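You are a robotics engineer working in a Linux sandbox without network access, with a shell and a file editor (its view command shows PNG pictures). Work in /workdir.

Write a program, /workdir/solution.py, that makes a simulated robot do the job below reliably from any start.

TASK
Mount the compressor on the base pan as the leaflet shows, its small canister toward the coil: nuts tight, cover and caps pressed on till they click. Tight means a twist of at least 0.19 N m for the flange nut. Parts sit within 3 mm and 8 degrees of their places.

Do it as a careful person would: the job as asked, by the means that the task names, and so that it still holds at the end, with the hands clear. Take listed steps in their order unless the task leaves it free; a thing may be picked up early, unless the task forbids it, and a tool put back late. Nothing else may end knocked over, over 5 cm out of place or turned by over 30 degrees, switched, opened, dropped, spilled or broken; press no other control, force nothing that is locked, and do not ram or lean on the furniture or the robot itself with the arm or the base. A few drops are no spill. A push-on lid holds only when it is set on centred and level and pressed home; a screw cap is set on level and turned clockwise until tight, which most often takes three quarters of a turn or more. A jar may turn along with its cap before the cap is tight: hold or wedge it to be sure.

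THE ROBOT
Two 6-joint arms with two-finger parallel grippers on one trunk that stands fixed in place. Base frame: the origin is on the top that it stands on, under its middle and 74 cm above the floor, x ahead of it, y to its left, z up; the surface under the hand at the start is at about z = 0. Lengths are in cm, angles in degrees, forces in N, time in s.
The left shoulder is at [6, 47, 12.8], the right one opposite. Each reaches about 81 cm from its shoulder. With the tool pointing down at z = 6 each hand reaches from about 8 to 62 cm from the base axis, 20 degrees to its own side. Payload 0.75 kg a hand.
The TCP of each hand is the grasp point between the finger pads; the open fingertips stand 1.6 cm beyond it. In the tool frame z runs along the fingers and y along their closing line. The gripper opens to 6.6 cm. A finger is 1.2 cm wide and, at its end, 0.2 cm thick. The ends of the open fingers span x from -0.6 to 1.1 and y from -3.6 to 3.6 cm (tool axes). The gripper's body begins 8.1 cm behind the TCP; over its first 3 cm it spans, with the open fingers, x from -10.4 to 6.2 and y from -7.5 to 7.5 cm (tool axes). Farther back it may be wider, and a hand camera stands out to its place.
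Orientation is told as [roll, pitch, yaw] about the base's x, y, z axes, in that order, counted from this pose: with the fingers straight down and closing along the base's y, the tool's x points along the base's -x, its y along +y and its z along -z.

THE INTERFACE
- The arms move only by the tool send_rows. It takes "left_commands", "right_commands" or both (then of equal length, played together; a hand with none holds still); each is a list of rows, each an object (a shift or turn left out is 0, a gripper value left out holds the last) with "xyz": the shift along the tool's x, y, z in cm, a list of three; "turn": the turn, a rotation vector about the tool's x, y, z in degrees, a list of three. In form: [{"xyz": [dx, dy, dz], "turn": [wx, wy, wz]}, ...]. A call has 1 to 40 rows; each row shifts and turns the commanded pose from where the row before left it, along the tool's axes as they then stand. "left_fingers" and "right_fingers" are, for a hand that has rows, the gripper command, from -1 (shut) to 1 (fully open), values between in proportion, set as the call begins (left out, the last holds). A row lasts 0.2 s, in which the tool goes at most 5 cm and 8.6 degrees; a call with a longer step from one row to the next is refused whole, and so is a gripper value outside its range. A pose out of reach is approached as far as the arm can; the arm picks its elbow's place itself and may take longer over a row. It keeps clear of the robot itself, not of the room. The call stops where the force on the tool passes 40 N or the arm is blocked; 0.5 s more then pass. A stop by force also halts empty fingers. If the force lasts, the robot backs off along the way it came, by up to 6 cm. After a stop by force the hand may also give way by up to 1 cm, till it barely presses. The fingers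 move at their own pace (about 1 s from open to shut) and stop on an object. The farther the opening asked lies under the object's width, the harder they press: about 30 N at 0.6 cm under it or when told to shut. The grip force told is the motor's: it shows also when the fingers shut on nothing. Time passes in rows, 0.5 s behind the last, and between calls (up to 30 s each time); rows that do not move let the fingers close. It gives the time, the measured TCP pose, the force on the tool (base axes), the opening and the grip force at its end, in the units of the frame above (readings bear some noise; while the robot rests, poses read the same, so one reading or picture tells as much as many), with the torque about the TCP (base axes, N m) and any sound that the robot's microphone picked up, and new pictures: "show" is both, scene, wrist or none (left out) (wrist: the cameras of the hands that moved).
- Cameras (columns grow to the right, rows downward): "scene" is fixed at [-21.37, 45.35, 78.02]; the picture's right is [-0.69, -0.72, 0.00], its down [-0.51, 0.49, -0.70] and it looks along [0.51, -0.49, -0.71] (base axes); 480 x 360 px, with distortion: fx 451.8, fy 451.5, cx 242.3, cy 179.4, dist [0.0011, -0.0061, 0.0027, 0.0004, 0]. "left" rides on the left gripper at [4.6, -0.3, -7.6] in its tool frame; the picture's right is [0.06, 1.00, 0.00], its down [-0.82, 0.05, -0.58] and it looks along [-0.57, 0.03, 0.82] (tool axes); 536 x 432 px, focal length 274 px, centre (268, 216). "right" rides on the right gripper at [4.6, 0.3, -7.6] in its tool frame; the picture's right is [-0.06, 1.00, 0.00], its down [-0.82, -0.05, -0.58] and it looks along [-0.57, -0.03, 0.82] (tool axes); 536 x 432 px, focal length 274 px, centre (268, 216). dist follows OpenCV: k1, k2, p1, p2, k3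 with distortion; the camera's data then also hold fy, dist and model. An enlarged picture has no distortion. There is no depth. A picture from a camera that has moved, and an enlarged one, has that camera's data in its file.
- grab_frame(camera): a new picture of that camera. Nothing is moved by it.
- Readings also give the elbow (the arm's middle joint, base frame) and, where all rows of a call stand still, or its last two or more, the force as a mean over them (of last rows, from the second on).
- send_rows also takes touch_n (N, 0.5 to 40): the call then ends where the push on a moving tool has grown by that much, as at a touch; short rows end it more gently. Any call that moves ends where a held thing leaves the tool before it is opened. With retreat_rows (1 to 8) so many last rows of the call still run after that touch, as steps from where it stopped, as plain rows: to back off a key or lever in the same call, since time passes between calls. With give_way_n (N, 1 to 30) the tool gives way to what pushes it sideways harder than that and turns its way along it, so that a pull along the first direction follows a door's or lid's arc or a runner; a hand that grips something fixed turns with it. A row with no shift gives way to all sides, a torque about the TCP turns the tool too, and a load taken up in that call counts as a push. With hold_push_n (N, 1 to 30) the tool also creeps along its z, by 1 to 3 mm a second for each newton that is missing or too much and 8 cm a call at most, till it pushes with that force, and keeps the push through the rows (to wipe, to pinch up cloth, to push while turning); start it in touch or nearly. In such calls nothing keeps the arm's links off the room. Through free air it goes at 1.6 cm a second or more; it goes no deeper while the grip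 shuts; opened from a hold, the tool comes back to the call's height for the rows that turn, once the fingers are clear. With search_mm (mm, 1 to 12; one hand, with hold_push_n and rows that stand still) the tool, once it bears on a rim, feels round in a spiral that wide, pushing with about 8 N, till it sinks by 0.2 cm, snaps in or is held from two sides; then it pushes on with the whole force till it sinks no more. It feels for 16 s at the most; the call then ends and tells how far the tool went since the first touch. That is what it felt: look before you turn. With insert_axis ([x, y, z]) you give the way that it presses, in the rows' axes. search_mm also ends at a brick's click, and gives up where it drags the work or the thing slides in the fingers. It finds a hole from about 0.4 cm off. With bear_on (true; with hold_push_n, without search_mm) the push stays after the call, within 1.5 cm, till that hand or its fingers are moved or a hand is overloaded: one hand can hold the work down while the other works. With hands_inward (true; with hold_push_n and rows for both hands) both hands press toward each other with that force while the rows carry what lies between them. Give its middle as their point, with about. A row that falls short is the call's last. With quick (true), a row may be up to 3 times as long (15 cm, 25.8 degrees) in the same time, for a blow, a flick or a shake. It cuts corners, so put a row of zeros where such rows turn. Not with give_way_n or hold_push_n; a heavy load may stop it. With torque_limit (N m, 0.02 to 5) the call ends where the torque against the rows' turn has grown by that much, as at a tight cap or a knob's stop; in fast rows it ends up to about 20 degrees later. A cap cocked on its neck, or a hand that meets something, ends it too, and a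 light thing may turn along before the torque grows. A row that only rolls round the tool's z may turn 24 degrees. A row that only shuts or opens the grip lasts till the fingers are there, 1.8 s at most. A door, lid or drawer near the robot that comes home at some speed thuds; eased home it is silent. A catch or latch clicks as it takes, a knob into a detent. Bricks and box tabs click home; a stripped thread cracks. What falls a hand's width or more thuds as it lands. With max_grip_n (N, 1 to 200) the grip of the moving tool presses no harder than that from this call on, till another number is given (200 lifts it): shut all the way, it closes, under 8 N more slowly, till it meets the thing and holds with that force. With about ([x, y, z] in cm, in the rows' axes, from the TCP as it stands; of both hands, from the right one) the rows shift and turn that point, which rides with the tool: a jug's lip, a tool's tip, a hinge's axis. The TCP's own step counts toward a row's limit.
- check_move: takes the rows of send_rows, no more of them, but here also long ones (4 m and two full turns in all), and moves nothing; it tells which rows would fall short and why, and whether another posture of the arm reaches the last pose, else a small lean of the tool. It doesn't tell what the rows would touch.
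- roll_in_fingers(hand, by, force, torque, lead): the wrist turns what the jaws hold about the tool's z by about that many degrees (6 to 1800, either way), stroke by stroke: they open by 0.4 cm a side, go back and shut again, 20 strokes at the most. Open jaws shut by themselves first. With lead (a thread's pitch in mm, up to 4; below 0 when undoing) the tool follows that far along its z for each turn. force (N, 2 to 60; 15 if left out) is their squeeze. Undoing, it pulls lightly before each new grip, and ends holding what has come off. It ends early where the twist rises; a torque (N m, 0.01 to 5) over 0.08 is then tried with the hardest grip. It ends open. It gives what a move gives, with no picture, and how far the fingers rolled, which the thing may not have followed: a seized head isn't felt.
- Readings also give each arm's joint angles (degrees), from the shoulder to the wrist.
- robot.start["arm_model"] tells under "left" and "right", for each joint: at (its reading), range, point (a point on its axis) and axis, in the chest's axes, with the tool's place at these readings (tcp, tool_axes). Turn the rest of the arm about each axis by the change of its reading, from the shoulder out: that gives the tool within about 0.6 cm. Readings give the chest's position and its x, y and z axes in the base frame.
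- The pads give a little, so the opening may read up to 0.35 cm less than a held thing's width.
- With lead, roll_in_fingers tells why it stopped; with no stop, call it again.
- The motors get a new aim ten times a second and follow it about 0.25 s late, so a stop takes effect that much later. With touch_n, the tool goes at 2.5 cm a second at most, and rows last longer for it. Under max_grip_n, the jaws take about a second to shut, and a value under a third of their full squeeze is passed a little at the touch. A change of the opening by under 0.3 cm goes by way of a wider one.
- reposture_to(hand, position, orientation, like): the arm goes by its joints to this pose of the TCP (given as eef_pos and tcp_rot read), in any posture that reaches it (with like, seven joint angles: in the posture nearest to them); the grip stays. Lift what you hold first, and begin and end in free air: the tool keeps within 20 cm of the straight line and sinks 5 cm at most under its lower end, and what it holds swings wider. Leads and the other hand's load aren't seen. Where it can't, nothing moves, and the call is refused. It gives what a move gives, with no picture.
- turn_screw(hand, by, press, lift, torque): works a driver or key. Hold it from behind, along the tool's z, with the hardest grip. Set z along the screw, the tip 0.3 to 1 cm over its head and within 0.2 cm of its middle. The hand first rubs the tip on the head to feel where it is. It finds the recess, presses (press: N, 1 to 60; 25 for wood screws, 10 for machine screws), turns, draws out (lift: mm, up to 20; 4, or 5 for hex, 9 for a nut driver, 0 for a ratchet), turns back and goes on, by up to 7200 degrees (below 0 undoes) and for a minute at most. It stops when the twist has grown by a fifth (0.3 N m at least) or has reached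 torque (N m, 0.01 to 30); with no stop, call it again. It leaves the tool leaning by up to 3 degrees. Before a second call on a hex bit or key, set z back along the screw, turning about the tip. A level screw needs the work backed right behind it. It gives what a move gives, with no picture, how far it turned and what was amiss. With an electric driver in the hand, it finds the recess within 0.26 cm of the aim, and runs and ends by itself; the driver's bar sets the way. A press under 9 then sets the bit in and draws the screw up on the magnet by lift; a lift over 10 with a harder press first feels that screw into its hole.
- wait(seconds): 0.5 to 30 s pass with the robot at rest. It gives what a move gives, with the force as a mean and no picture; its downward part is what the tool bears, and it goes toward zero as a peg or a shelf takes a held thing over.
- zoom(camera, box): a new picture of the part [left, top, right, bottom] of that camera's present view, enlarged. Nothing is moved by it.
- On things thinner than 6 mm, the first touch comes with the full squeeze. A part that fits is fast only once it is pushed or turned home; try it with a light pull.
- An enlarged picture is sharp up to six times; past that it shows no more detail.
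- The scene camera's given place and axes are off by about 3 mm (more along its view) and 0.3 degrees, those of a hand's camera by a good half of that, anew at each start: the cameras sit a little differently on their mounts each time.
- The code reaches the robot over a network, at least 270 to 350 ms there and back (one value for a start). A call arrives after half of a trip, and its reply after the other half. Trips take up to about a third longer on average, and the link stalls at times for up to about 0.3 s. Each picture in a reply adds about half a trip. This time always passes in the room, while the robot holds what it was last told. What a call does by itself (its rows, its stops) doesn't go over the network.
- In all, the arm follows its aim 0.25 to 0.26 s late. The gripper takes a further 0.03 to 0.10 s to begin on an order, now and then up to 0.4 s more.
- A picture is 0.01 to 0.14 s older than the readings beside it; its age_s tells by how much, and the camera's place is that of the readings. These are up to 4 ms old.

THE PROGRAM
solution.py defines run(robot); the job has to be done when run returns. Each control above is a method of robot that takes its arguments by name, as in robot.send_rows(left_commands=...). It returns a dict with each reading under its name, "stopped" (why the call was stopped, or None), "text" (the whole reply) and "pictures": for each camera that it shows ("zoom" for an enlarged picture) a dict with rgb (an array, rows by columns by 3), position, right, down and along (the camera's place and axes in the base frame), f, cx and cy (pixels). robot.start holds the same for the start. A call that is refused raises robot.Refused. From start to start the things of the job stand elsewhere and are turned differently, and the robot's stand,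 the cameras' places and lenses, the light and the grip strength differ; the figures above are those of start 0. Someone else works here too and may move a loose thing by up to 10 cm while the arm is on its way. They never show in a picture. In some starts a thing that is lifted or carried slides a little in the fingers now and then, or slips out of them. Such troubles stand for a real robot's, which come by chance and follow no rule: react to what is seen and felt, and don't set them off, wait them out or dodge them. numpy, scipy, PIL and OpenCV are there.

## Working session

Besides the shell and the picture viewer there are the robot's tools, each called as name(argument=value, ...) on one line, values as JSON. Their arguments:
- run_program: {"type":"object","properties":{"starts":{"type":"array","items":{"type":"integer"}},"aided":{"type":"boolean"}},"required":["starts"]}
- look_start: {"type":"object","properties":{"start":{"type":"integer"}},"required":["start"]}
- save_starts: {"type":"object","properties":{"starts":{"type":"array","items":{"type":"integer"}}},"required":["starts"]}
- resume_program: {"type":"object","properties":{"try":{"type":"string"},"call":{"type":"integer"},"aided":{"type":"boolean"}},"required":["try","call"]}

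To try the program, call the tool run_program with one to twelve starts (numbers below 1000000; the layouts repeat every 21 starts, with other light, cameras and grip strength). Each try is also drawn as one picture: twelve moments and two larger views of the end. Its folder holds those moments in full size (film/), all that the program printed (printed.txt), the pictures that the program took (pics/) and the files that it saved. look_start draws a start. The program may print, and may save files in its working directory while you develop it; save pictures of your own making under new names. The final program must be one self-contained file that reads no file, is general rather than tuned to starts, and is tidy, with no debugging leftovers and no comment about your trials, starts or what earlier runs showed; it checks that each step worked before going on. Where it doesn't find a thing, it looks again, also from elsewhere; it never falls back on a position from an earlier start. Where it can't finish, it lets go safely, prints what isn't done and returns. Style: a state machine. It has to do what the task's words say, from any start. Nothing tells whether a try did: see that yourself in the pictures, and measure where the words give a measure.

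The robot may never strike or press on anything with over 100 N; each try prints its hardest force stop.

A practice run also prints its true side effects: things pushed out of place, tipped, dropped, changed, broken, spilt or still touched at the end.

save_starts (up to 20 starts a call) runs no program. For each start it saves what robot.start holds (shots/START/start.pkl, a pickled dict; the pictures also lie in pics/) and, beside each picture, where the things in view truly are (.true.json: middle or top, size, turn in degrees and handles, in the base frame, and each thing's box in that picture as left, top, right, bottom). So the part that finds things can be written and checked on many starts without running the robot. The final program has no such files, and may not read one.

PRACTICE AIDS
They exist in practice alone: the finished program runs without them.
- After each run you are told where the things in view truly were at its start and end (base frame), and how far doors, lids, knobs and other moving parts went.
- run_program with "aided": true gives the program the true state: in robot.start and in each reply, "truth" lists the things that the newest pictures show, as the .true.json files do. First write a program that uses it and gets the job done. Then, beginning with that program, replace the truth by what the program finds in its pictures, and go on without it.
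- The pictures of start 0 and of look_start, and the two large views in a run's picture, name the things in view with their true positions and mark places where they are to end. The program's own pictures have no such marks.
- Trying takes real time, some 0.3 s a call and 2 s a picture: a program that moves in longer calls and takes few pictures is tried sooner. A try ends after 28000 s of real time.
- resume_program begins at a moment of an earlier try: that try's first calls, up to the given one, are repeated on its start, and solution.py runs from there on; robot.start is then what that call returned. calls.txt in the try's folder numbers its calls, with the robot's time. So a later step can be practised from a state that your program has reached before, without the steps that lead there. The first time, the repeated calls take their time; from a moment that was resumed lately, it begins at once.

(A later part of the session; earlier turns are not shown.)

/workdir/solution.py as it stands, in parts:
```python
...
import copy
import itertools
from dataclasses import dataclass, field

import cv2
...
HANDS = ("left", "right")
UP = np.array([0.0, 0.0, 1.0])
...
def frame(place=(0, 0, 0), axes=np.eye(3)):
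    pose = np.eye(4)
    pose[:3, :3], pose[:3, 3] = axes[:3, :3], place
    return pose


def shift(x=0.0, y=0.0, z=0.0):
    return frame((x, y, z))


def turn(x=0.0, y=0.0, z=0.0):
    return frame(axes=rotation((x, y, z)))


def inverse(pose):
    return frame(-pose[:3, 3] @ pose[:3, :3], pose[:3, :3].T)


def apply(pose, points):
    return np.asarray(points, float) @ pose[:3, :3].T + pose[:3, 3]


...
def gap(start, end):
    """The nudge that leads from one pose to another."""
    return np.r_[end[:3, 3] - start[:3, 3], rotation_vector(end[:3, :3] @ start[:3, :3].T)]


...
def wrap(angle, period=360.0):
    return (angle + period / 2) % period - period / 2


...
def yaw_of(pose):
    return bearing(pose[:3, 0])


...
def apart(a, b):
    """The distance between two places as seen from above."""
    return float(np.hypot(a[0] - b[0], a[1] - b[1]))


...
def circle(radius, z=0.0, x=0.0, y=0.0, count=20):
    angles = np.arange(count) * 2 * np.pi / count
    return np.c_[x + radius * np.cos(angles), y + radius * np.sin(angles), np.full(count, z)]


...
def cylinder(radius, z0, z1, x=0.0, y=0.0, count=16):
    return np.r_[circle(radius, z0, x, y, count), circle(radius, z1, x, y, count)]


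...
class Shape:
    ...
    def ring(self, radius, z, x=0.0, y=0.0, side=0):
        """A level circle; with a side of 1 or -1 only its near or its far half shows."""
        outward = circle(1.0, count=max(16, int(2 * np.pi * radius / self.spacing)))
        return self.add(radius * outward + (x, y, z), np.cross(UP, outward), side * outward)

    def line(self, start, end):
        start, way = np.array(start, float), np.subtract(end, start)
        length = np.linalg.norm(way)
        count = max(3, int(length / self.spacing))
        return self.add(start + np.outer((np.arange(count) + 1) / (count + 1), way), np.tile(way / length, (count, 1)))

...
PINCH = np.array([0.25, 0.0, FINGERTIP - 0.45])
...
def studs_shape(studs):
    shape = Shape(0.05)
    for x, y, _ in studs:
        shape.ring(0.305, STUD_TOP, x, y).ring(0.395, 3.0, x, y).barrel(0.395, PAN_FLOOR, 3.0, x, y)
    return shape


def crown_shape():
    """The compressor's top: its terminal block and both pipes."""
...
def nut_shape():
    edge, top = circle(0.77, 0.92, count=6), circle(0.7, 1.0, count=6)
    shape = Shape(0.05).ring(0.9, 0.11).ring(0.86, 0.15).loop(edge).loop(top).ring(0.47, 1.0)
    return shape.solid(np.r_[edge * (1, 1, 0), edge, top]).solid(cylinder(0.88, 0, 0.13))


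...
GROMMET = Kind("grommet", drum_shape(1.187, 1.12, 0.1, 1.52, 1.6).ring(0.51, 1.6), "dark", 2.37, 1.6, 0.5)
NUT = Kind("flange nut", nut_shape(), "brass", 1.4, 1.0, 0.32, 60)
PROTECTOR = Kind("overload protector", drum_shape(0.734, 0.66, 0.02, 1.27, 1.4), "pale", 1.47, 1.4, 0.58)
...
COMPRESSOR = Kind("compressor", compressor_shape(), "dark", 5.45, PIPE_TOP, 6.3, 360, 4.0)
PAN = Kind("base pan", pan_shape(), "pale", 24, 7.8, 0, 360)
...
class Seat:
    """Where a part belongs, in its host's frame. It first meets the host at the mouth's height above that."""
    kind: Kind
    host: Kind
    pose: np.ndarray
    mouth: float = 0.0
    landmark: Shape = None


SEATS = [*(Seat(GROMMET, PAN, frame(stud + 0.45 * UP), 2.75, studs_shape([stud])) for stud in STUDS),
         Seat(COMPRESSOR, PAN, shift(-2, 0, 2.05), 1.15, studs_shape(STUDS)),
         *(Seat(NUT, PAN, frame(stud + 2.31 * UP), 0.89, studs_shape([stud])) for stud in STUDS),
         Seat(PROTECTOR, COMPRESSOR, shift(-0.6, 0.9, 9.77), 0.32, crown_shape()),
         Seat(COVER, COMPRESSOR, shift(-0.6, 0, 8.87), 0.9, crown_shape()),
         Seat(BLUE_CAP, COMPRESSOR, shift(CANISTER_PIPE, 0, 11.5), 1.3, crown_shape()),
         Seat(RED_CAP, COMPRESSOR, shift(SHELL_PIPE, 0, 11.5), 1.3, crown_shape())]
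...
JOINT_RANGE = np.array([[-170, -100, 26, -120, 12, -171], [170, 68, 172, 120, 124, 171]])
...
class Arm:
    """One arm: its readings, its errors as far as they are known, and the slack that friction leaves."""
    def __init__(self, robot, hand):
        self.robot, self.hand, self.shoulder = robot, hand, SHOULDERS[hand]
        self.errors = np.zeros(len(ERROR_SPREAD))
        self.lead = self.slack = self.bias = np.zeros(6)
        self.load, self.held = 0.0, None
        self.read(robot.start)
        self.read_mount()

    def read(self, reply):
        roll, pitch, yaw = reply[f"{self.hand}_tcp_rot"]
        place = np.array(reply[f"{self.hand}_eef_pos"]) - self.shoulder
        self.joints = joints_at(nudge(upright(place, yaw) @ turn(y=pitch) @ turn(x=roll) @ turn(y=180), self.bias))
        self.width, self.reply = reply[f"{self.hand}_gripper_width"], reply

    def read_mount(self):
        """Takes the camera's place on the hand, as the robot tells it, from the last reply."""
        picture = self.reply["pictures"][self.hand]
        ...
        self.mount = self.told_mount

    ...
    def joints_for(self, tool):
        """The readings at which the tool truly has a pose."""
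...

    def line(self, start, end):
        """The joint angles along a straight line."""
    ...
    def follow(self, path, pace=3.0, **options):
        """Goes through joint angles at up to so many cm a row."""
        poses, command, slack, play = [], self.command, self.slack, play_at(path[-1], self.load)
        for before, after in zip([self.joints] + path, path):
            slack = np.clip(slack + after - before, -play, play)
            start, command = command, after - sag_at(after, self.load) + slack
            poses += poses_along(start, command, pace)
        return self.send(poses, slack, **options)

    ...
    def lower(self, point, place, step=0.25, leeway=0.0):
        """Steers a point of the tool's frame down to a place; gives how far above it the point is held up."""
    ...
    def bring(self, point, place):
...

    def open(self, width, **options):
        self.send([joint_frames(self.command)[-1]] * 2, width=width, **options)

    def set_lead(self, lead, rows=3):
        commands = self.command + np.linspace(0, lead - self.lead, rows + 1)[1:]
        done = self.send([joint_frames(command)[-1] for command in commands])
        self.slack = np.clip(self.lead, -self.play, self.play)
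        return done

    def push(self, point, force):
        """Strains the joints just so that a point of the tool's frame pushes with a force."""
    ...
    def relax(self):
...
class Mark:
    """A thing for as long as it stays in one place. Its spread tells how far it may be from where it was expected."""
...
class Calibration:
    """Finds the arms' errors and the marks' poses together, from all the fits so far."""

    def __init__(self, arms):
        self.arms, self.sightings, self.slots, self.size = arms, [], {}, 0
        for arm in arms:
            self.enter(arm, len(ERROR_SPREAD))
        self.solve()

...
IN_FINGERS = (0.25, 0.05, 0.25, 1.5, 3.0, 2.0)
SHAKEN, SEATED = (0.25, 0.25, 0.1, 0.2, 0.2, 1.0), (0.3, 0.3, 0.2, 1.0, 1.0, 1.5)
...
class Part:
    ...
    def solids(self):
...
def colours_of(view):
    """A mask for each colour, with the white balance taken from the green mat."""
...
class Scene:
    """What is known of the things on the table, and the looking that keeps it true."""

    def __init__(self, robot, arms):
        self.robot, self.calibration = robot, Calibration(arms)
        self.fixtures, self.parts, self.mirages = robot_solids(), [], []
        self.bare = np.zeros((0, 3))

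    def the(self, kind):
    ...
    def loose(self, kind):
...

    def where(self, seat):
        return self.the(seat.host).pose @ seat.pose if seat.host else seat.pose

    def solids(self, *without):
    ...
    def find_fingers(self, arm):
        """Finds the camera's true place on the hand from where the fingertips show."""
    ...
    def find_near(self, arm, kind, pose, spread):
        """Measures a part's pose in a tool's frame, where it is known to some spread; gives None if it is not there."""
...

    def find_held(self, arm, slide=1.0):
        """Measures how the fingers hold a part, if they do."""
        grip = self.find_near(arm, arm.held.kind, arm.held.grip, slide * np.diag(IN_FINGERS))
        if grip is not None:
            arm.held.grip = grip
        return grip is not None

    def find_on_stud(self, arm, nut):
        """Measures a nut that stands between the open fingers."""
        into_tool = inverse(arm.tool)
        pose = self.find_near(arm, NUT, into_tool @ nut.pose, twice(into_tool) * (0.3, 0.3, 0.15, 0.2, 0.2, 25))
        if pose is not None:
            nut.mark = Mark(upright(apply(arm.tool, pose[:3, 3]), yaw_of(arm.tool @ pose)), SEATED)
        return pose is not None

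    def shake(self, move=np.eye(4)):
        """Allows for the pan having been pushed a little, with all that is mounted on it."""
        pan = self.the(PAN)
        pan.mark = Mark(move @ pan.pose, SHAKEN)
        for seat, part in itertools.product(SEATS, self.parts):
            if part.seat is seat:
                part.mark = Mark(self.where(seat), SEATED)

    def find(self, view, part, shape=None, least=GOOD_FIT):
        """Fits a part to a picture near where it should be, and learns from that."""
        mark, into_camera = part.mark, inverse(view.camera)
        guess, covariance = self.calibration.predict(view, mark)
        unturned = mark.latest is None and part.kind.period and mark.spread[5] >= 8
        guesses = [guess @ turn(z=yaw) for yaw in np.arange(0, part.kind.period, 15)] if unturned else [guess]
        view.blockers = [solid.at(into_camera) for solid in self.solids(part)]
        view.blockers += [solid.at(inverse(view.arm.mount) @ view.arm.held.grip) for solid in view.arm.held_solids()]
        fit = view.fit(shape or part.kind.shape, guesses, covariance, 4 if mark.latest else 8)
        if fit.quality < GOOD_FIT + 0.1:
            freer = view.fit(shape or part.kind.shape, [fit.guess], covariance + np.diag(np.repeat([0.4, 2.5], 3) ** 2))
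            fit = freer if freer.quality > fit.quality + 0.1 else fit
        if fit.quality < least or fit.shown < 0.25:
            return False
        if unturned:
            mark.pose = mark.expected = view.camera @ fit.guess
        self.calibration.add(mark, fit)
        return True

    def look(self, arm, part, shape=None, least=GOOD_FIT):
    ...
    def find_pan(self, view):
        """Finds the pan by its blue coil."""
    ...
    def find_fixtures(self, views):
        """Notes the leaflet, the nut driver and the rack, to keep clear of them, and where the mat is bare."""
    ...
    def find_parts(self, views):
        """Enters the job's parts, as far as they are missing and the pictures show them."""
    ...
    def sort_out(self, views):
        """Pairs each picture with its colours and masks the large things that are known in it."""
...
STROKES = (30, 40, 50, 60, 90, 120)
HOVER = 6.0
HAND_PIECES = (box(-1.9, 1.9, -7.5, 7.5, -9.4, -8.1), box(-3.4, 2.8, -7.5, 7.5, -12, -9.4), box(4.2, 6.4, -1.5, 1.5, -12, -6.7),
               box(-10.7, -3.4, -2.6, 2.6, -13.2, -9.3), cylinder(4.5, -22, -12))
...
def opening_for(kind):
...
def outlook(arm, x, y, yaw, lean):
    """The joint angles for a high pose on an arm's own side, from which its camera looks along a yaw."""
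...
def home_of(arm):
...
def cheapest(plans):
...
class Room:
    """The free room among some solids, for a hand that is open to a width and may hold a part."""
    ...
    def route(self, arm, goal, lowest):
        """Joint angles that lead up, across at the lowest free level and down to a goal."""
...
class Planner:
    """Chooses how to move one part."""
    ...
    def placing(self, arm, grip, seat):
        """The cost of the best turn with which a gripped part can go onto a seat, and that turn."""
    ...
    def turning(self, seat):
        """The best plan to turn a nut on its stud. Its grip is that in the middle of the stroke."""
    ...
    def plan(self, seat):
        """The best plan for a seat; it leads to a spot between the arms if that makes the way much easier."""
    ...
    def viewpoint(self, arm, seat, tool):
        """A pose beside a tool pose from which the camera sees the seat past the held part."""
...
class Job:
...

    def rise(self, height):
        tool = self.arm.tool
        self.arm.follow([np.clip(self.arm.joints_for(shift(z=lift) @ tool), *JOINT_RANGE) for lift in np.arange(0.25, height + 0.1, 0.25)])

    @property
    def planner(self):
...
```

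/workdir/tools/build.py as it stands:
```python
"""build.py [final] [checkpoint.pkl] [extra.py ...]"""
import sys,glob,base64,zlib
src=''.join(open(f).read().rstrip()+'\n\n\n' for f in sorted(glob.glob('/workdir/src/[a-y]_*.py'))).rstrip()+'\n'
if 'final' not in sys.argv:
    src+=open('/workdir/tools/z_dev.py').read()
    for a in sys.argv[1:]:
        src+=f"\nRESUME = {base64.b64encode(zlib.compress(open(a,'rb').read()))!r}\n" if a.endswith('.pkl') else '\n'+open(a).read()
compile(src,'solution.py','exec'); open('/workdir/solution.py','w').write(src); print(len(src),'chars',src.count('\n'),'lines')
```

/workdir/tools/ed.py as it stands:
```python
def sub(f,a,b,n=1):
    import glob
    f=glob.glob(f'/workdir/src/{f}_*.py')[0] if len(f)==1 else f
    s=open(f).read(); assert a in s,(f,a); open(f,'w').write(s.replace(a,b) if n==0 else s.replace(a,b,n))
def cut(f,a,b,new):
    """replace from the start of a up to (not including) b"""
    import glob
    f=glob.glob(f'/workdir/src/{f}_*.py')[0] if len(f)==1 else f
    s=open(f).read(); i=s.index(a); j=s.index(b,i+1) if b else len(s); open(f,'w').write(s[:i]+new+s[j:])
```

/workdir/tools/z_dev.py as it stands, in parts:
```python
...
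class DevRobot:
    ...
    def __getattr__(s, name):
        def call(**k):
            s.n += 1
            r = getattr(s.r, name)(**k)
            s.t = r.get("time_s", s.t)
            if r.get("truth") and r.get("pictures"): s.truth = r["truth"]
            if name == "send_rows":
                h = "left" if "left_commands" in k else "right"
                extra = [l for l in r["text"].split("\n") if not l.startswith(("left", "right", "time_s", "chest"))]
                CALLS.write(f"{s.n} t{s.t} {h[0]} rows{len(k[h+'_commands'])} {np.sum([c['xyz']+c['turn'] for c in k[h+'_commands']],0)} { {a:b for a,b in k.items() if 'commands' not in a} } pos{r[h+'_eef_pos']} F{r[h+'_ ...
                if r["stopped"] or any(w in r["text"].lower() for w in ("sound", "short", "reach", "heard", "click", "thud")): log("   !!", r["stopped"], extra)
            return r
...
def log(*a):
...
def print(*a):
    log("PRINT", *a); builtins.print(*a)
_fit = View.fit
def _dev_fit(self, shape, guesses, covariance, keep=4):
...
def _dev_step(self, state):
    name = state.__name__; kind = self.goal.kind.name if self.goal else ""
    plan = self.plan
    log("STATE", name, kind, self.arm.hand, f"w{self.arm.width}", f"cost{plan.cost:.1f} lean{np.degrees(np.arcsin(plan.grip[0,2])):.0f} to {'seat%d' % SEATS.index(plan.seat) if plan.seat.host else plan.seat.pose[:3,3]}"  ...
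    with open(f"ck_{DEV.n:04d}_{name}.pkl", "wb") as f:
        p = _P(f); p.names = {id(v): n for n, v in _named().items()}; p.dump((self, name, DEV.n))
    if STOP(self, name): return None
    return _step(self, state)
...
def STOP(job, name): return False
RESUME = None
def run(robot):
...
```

```bash
cd /workdir && cat > src/h_job.py <<'E'
# ---------------------------------------------------------------- the job

OUTLOOKS = ((30, 42, 10, 0), (33, 40, 170, 15), (22, 20, -70, 5), (16, 10, -15, 15), (38, 14, -150, 25))
HIGH, LOW = 16.0, 5.5
ORIGIN = np.zeros(3)
PATIENCE = 10
TWIST = 0.3  # N m


class Setback(Exception):
    """A step did not work out."""


class Job:
    """The state machine. Each state is a method that returns the next one."""

    def __init__(self, robot):
        self.robot, self.arms = robot, [Arm(robot, hand) for hand in HANDS]
        self.scene = Scene(self.arms)
        self.arm, self.part, self.goal, self.plan, self.yaw = self.arms[0], None, SEATS[0], None, 0.0
        self.anchor, self.counts = None, Counter()

    def run(self):
        state = self.survey
        while state:
            state = self.step(state)

    def step(self, state):
        try:
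            return state()
        except (Setback, self.robot.Refused) as setback:
            print(f"{self.goal.kind.name}, {state.__name__}: {setback}")
            return self.recover if self.count("setbacks") < PATIENCE else self.finish

    # ------------------------------------------------------------ what several states share

    def count(self, event):
        """Counts an event; gives how often it came before at the present seat."""
        self.counts[self.goal, event] += 1
        return self.counts[self.goal, event] - 1

    @property
    def planner(self):
        return Planner(self.scene, self.arms, self.part)

    @property
    def target(self):
        return self.scene.where(self.plan.seat) @ turn(z=self.yaw)

    def travel(self, goal, lowest):
        path = Room(self.scene.solids(), self.arm.width, self.arm.held).route(self.arm, goal, lowest)
        if path is None:
            raise Setback("there is no free way")
        if not self.arm.follow(path):
            raise Setback("the arm was stopped on its way")

    def travel_to(self, tool, lowest=HIGH):
        near = apart(tool[:3, 3], self.arm.tool[:3, 3]) < 5
        self.travel(np.clip(self.arm.joints_for(tool), *JOINT_RANGE), 0.0 if near else lowest)

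    def use(self, arm):
        if arm is not self.arm:
            self.travel(home_of(self.arm), HIGH)
        self.arm = arm

    def measure_grip(self):
        if not self.scene.find_held(self.arm):
            raise Setback("the part is not in the fingers")

    def wrench(self, angle, offset=ORIGIN):
        """The tool's pose at an angle of its stroke about the nut."""
        return frame(self.part.pose[:3, 3] + offset, self.target) @ turn(z=angle) @ inverse(self.plan.grip)

    def swing(self, end, width, step=7.5, pull=ORIGIN, **options):
        """Sets the fingers to a width and then turns the hand about the stud."""
        arm = self.arm
        start = yaw_of(inverse(self.target) @ arm.tool @ self.plan.grip)
        shares = np.linspace(0, 1, 2 + int(abs(end - start) / step))[1:]
        path = [arm.joints_for(self.wrench(start + share * (end - start), share * pull)) for share in shares]
        return arm.follow([arm.joints] * 2 + path, width=width, **options)

    def reach_back(self, stroke, look=True):
        self.swing(stroke / 2, NUT.width + 1)
        if look and not self.scene.find_on_stud(self.arm, self.part):
            raise Setback("the nut is not between the fingers")

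    def twist(self, stroke, step, torque):
        """Makes one stroke with the nut, drawing the loose pan back to its place; tells whether the torque was met."""
        arm, place, point = self.arm, self.part.pose[:3, 3], self.plan.grip[:3, 3]
        if np.linalg.norm(apply(arm.tool, point) - place) > 0.2:
            arm.bring(point, place)
        pull = np.clip(0.25 * (self.anchor - place), -0.25, 0.25) * (1, 1, 0)
        self.swing(-stroke / 2, 0, step, pull, torque_limit=torque)
        arm.lead = arm.slack
        if abs(arm.width - NUT.width) > 0.4:
            raise Setback("the fingers missed the nut")
        return "torque" in str(arm.reply["stopped"])

    # ------------------------------------------------------------ states

    def survey(self):
        """Calibrates the hands' cameras and finds the things on the table."""
        scene, views = self.scene, []
        for arm in self.arms:
            arm.follow([arm.joints - (0, 8, 0, 0, 0, 0), home_of(arm)])
            arm.open(6.6, show="wrist")
            arm.read_mount()
            scene.find_fingers(arm)
        for arm in self.arms:
            for place in OUTLOOKS:
                arm.follow([outlook(arm, *place)])
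                views.append(scene.view(arm))
            arm.follow([home_of(arm)])
        for view in sorted(views, key=lambda view: -np.sum(colours_of(view)["blue"] & (view.clear > 0)))[:6]:
            scene.find(view, scene.the(PAN)) if scene.the(PAN) else scene.find_pan(view)
        views = scene.sort_out(views)
        scene.find_fixtures(views)
        scene.find_parts(views)
        return self.choose

    def search(self):
        """Looks over one half of the table for what is missing, each time from other sides."""
        rounds = self.count("searches")
        if rounds >= PATIENCE:
            return self.finish
        self.use(self.arms[self.arm is self.arms[0]] if rounds else self.arm)
        self.arm.open(6.6)
        views = []
        for x, y, yaw, lean in OUTLOOKS:
            self.travel(outlook(self.arm, x, y, yaw + 110 * (rounds // 2), lean), HIGH)
            views.append(self.scene.view(self.arm))
        self.scene.find_parts(self.scene.sort_out(views))
        return self.choose

    def choose(self):
        """Takes the leaflet's next step and the part that is easiest to bring there."""
        if not self.scene.open_seats():
            return self.finish
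        self.goal = self.scene.open_seats()[0]
        parts = self.scene.loose(self.goal.kind)
        if not parts:
            return self.search
        self.plan = cheapest([Planner(self.scene, self.arms, part).plan(self.goal) for part in parts])
        if self.plan.cost == np.inf:
            raise Setback("no hand can bring the part to its seat")
        self.part = self.plan.part
        return self.approach

    def approach(self):
        self.use(self.plan.arm)
        arm, part = self.arm, self.part
        above = shift(z=max(6, part.kind.height - part.kind.hold + 2))
        hover = above @ part.pose @ inverse(self.plan.grip)
        arm.open(6.6)
        self.travel_to(hover)
        if not self.scene.look(arm, part):
            self.scene.forget(part)
            raise Setback("the part is not where it was seen")
        self.plan = self.planner.plan(self.goal)
        if self.plan.cost == np.inf:
            raise Setback("no hand can bring the part to its seat")
        change = gap(hover, above @ part.pose @ inverse(self.plan.grip))
        settled = self.plan.arm is arm and np.linalg.norm(change / np.repeat([2, 12], 3)) < 1
        return self.grasp if settled or self.count("approaches") > 3 else self.approach

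    def grasp(self):
        self.use(self.plan.arm)
        arm, part, grip = self.arm, self.part, self.plan.grip
        above = min(part.kind.height - part.kind.hold, 2.6) + 0.7
        arm.open(opening_for(part.kind))
        self.travel_to(shift(z=above + 0.5) @ part.pose @ inverse(grip))
        if not self.scene.look(arm, part):
            raise Setback("the part is not under the hand")
        pinch = apply(part.pose @ inverse(grip), PINCH)
        arm.bring(PINCH, pinch + (above + 0.4) * UP)
        if arm.lower(PINCH, pinch, 0.45) > 0.25 or apart(apply(arm.tool, PINCH), pinch) > 0.25:
            raise Setback("the fingers did not get round the part")
        arm.open(0)
        if not -0.45 < arm.width - part.kind.width < 0.3:
            raise Setback("the fingers missed the part")
        part.grip, arm.held = inverse(arm.tool) @ part.pose, part
        part.grip[1, 3] = 0
        self.measure_grip()
        return self.carry

    def carry(self):
        arm, part, seat = self.arm, self.part, self.plan.seat
        arm.load = part.kind.load
        arm.rise(2.5)
        self.measure_grip()
        cost, self.yaw = self.planner.placing(arm, part.grip, seat)
        if cost == np.inf:
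            raise Setback("the part sits badly in the fingers")
        tool = shift(z=seat.mouth + 1.5) @ self.target @ inverse(part.grip)
        self.travel_to(self.planner.viewpoint(arm, seat, tool) if seat.host else tool, LOW + part.kind.hold)
        return self.align

    def align(self):
        """Measures the part and its seat from close by, and turns the part to suit."""
        arm, part, seat = self.arm, self.part, self.plan.seat
        for _ in range(4):
            self.measure_grip()
            if seat.host and not self.scene.look(arm, self.scene.the(seat.host), seat.landmark):
                raise Setback("the seat is not where it was seen")
            pose = arm.tool @ part.grip
            miss = gap(pose, self.target)[3:]
            if np.linalg.norm(miss / (1.5, 1.5, 0.5 if part.kind is COMPRESSOR else 1.5)) < 1:
                break
            arm.follow(arm.line(arm.tool, frame(pose[:3, 3], self.target) @ inverse(part.grip)))
        return self.insert

    def insert(self):
        """Lowers the part onto its seat; where it is held up at the mouth, it is lifted and tried close beside."""
        arm, seat, point, place = self.arm, self.plan.seat, self.part.grip[:3, 3], self.target[:3, 3]
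        for offset in np.r_[[ORIGIN], circle(0.1, count=5)]:
            arm.bring(point, place + offset + (seat.mouth + 1.2) * UP)
            arm.lower(point, place + offset + (seat.mouth + 0.3) * UP)
            if arm.lower(point, place + offset + max(0, seat.mouth - 0.5) * UP, 0.2) < 0.2:
                break
            arm.relax()
        else:
            raise Setback("the part does not go onto its seat")
        if not seat.threaded and arm.lower(point, place + offset - 0.1 * UP, 0.3, 0.05) > 0.4 and not seat.clicks:
            raise Setback("the part does not go down")
        return self.press if seat.clicks else self.release

    def press(self):
        arm = self.arm
        for force in range(8, 33, 4):
            if arm.clicked:
                return self.release
            arm.push(self.part.grip[:3, 3], -force * UP)
        print("no click")
        return self.release

    def release(self):
        arm, part = self.arm, self.part
        arm.relax()
        self.scene.find_held(arm)
        part.mark = Mark(arm.tool @ part.grip, SEATED)
        arm.let_go(opening_for(part.kind))
        arm.rise(3)
        return self.check

    def check(self):
        part, seat = self.part, self.plan.seat
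        if not self.scene.look(self.arm, part):
            raise Setback("the part is not where it was set down")
        print("off", gap(self.target, part.pose).round(2))
        if seat.threaded:
            return self.straddle
        if seat.host:
            self.scene.mount(part, seat)
        return self.choose

    def straddle(self):
        """Brings the open fingers round a nut that sits on its stud."""
        self.plan, self.yaw = self.planner.turning(self.goal), 0.0
        if self.plan.cost == np.inf:
            raise Setback("there is no room to turn the nut")
        self.use(self.plan.arm)
        arm, nut, point = self.arm, self.part, self.plan.grip[:3, 3]
        arm.open(opening_for(NUT))
        self.travel_to(self.wrench(0, 1.6 * UP))
        if not self.scene.find_on_stud(arm, nut):
            raise Setback("the nut is not on its stud")
        self.anchor = nut.pose[:3, 3]
        arm.bring(point, self.anchor + 1.4 * UP)
        if arm.lower(point, self.anchor, 0.45) > 0.25:
            raise Setback("the fingers did not get round the nut")
        return self.run_down

    def run_down(self):
        """Turns the nut down its stud by a few strokes, or till it resists."""
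        rounds = self.count("rounds")
        if rounds % 3 == 2:
            self.scene.follow_pan(self.arm)
        for stroke in range(5):
            self.reach_back(self.plan.stroke, look=stroke == 0)
            if self.twist(self.plan.stroke, 7.5, 0.6 * TWIST):
                return self.tighten
        return self.run_down if 5 * rounds * self.plan.stroke < 2800 else self.tighten

    def tighten(self):
        """Twists the nut slowly; it is tight once it stands still under the full twist."""
        if self.count("twists") > 3 * PATIENCE:
            return self.finish
        stroke, nut = min(self.plan.stroke, 40), self.part
        self.reach_back(stroke)
        before = yaw_of(nut.pose)
        met = self.twist(stroke, 3, TWIST)
        self.reach_back(stroke)
        if abs(wrap(before - yaw_of(nut.pose), NUT.period)) > 6:
            return self.tighten if met else self.run_down
        if not met and self.count("slips") < 2:
            return self.tighten
        self.swing(0, opening_for(NUT))
        self.arm.rise(3)
        self.scene.follow_pan(self.arm)
        self.scene.mount(nut, self.goal)
        return self.choose

    def recover(self):
        """Frees the hand after a setback."""
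        arm = self.arm
        arm.relax()
        if arm.held and self.scene.find_held(arm):
            return self.carry
        if arm.held:
            self.scene.forget(arm.held)
        arm.let_go(min(6.6, arm.width + 1.2))
        arm.rise(3)
        return self.choose

    def finish(self):
        for seat in self.scene.open_seats():
            print(f"Not done: {seat.kind.name}")
        try:
            self.travel(home_of(self.arm), HIGH)
        except Setback:
            pass


def run(robot):
    Job(robot).run()
E
cat > tmp/e.py <<'E'
exec(open('tools/ed.py').read())
sub('a','import itertools\n','import itertools\nfrom collections import Counter\n')
sub('c','circle(0.77, 0.92, count=6), circle(0.7, 1.0, count=6)','circle(0.762, 0.92, count=6), circle(0.693, 1.0, count=6)')
sub('c','ring(0.9, 0.11).ring(0.86, 0.15)','ring(0.892, 0.11).ring(0.851, 0.15)')
sub('c','cylinder(0.88, 0, 0.13)','cylinder(0.872, 0, 0.13)')
sub('c','1.4, 1.0, 0.32, 60','1.4, 1.0, 0.42, 60')
sub('c','''    landmark: Shape = None

''','''    landmark: Shape = None
    threaded: bool = False
    clicks: bool = False

''')
sub('c','0.89, studs_shape([stud]))','0.89, studs_shape([stud]), threaded=True)')
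sub('c','0.9, crown_shape())','0.9, crown_shape(), clicks=True)')
sub('c','1.3, crown_shape())','1.3, crown_shape(), clicks=True)',0)
sub('d','np.clip(slack + after - before, -play, play)','np.clip(slack + 10 * (after - before), -play, play)')
sub('d','self.load, self.held = 0.0, None','self.load, self.held, self.clicked = 0.0, None, False')
sub('d','''reply[f"{self.hand}_gripper_width"], reply
''','''reply[f"{self.hand}_gripper_width"], reply
        self.clicked |= "click" in reply["text"]
''')
sub('d','''    def open(self''','''    def rise(self, height):
        tool, lifts = self.tool, np.arange(0.25, height + 0.1, 0.25)
        return self.follow([np.clip(self.joints_for(shift(z=lift) @ tool), *JOINT_RANGE) for lift in lifts])

    def open(self''')
sub('d','''    def set_lead(self''','''    def let_go(self, width):
        self.open(width)
        if self.held:
            self.held.grip, self.held, self.load = None, None, 0.0

    def set_lead(self''')
sub('h','''        for offset in np.r_''','''        arm.clicked = False
        for offset in np.r_''')
sub('f','''    def __init__(self, robot, arms):
        self.robot, self.calibration = robot, Calibration(arms)''','''    def __init__(self, arms):
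        self.calibration = Calibration(arms)''')
sub('f','''    def where(self''','''    def open_seats(self):
        return [seat for seat in SEATS if all(part.seat is not seat for part in self.parts)]

    def forget(self, part):
        self.parts.remove(part)
        if part.mark.latest is None:
            self.mirages.append((part.kind, part.middle))

    def where(self''')
cut('f','    def find_held','    def find_on_stud','''    def find_held(self, arm):
        """Measures how the fingers hold a part, if they do."""
        part = arm.held
        for slide in (1, 3) if arm.width > 0.6 * part.kind.width else ():
            grip = self.find_near(arm, part.kind, part.grip, slide * np.diag(IN_FINGERS))
            if grip is not None:
                part.grip = grip
                return True
        return False

''')
cut('f','    def shake','    def find(self','''    def mount(self, part=None, seat=None):
        """Notes a part on its seat. All that is mounted rides on the pan, which may have been pushed a little."""
        if part:
            part.seat = seat
        self.the(PAN).mark = Mark(self.the(PAN).pose, SHAKEN)
        for seat, part in itertools.product(SEATS, self.parts):
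            if part.seat is seat:
                part.mark = Mark(self.where(seat), SEATED)

    def follow_pan(self, arm):
        self.mount()
        self.look(arm, self.the(PAN))
        self.mount()

''')
sub('g','HOVER = 6.0\n','')
sub('tools/z_dev.py','''    if STOP(self, name): return None''','''    if STOP(self, name) or name == "recover" and sum(n for k, n in self.counts.items() if k[1] == "setbacks") > MAXSET: return None''')
sub('tools/z_dev.py','RESUME = None','''RESUME, MAXSET = None, 4
_swing = Job.swing
def _dev_swing(self, end, *a, **k):
    arm = self.arm; r = _swing(self, end, *a, **k)
    CALLS.write(f"      swing {end} at {yaw_of(inverse(self.target) @ arm.tool @ self.plan.grip):.1f} e {apply(arm.tool,self.plan.grip[:3,3])-self.part.pose[:3,3]}\\n"); return r
Job.swing = _dev_swing
_push = Arm.push
def _dev_push(self, point, force):
    r = _push(self, point, force); log("   push", force, "at", apply(self.tool, point), "F", self.reply[self.hand + "_force"], "lead", self.lead); return r
Arm.push = _dev_push''')
sub('tools/z_dev.py','''    log("PRINT", *a); builtins.print(*a)''','''    log("PRINT", *a)
    if a[0] != "off": builtins.print(DEV.n, *a)''')
sub('tools/z_dev.py','''if name in ("approach", "grasp") and''','''if name in ("approach", "grasp", "run_down") and''')
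sub('tools/z_dev.py','''f"cost{plan.cost:.1f} lean''','''f"cost{plan.cost:.1f} stroke{plan.stroke} lean''')
sub('tools/z_dev.py','''log("   !!", r["stopped"], extra)''','''log("   !!", extra)''')
E
python3 tmp/e.py; python3 tools/build.py; python3 -m pyflakes solution.py 2>/dev/null | head
```

```text
85719 chars 1785 lines
```

```bash
cd /workdir && cat > exp/quicknut.py <<'E'
_run_down = Job.run_down
def run_down(self):
    _run_down(self)
    self.reach_back(0); self.arm.rise(3); self.scene.follow_pan(self.arm); self.scene.mount(self.part, self.goal)
    return self.choose
Job.run_down = run_down
E
python3 tools/build.py exp/quicknut.py
```

```text
85946 chars 1792 lines
```

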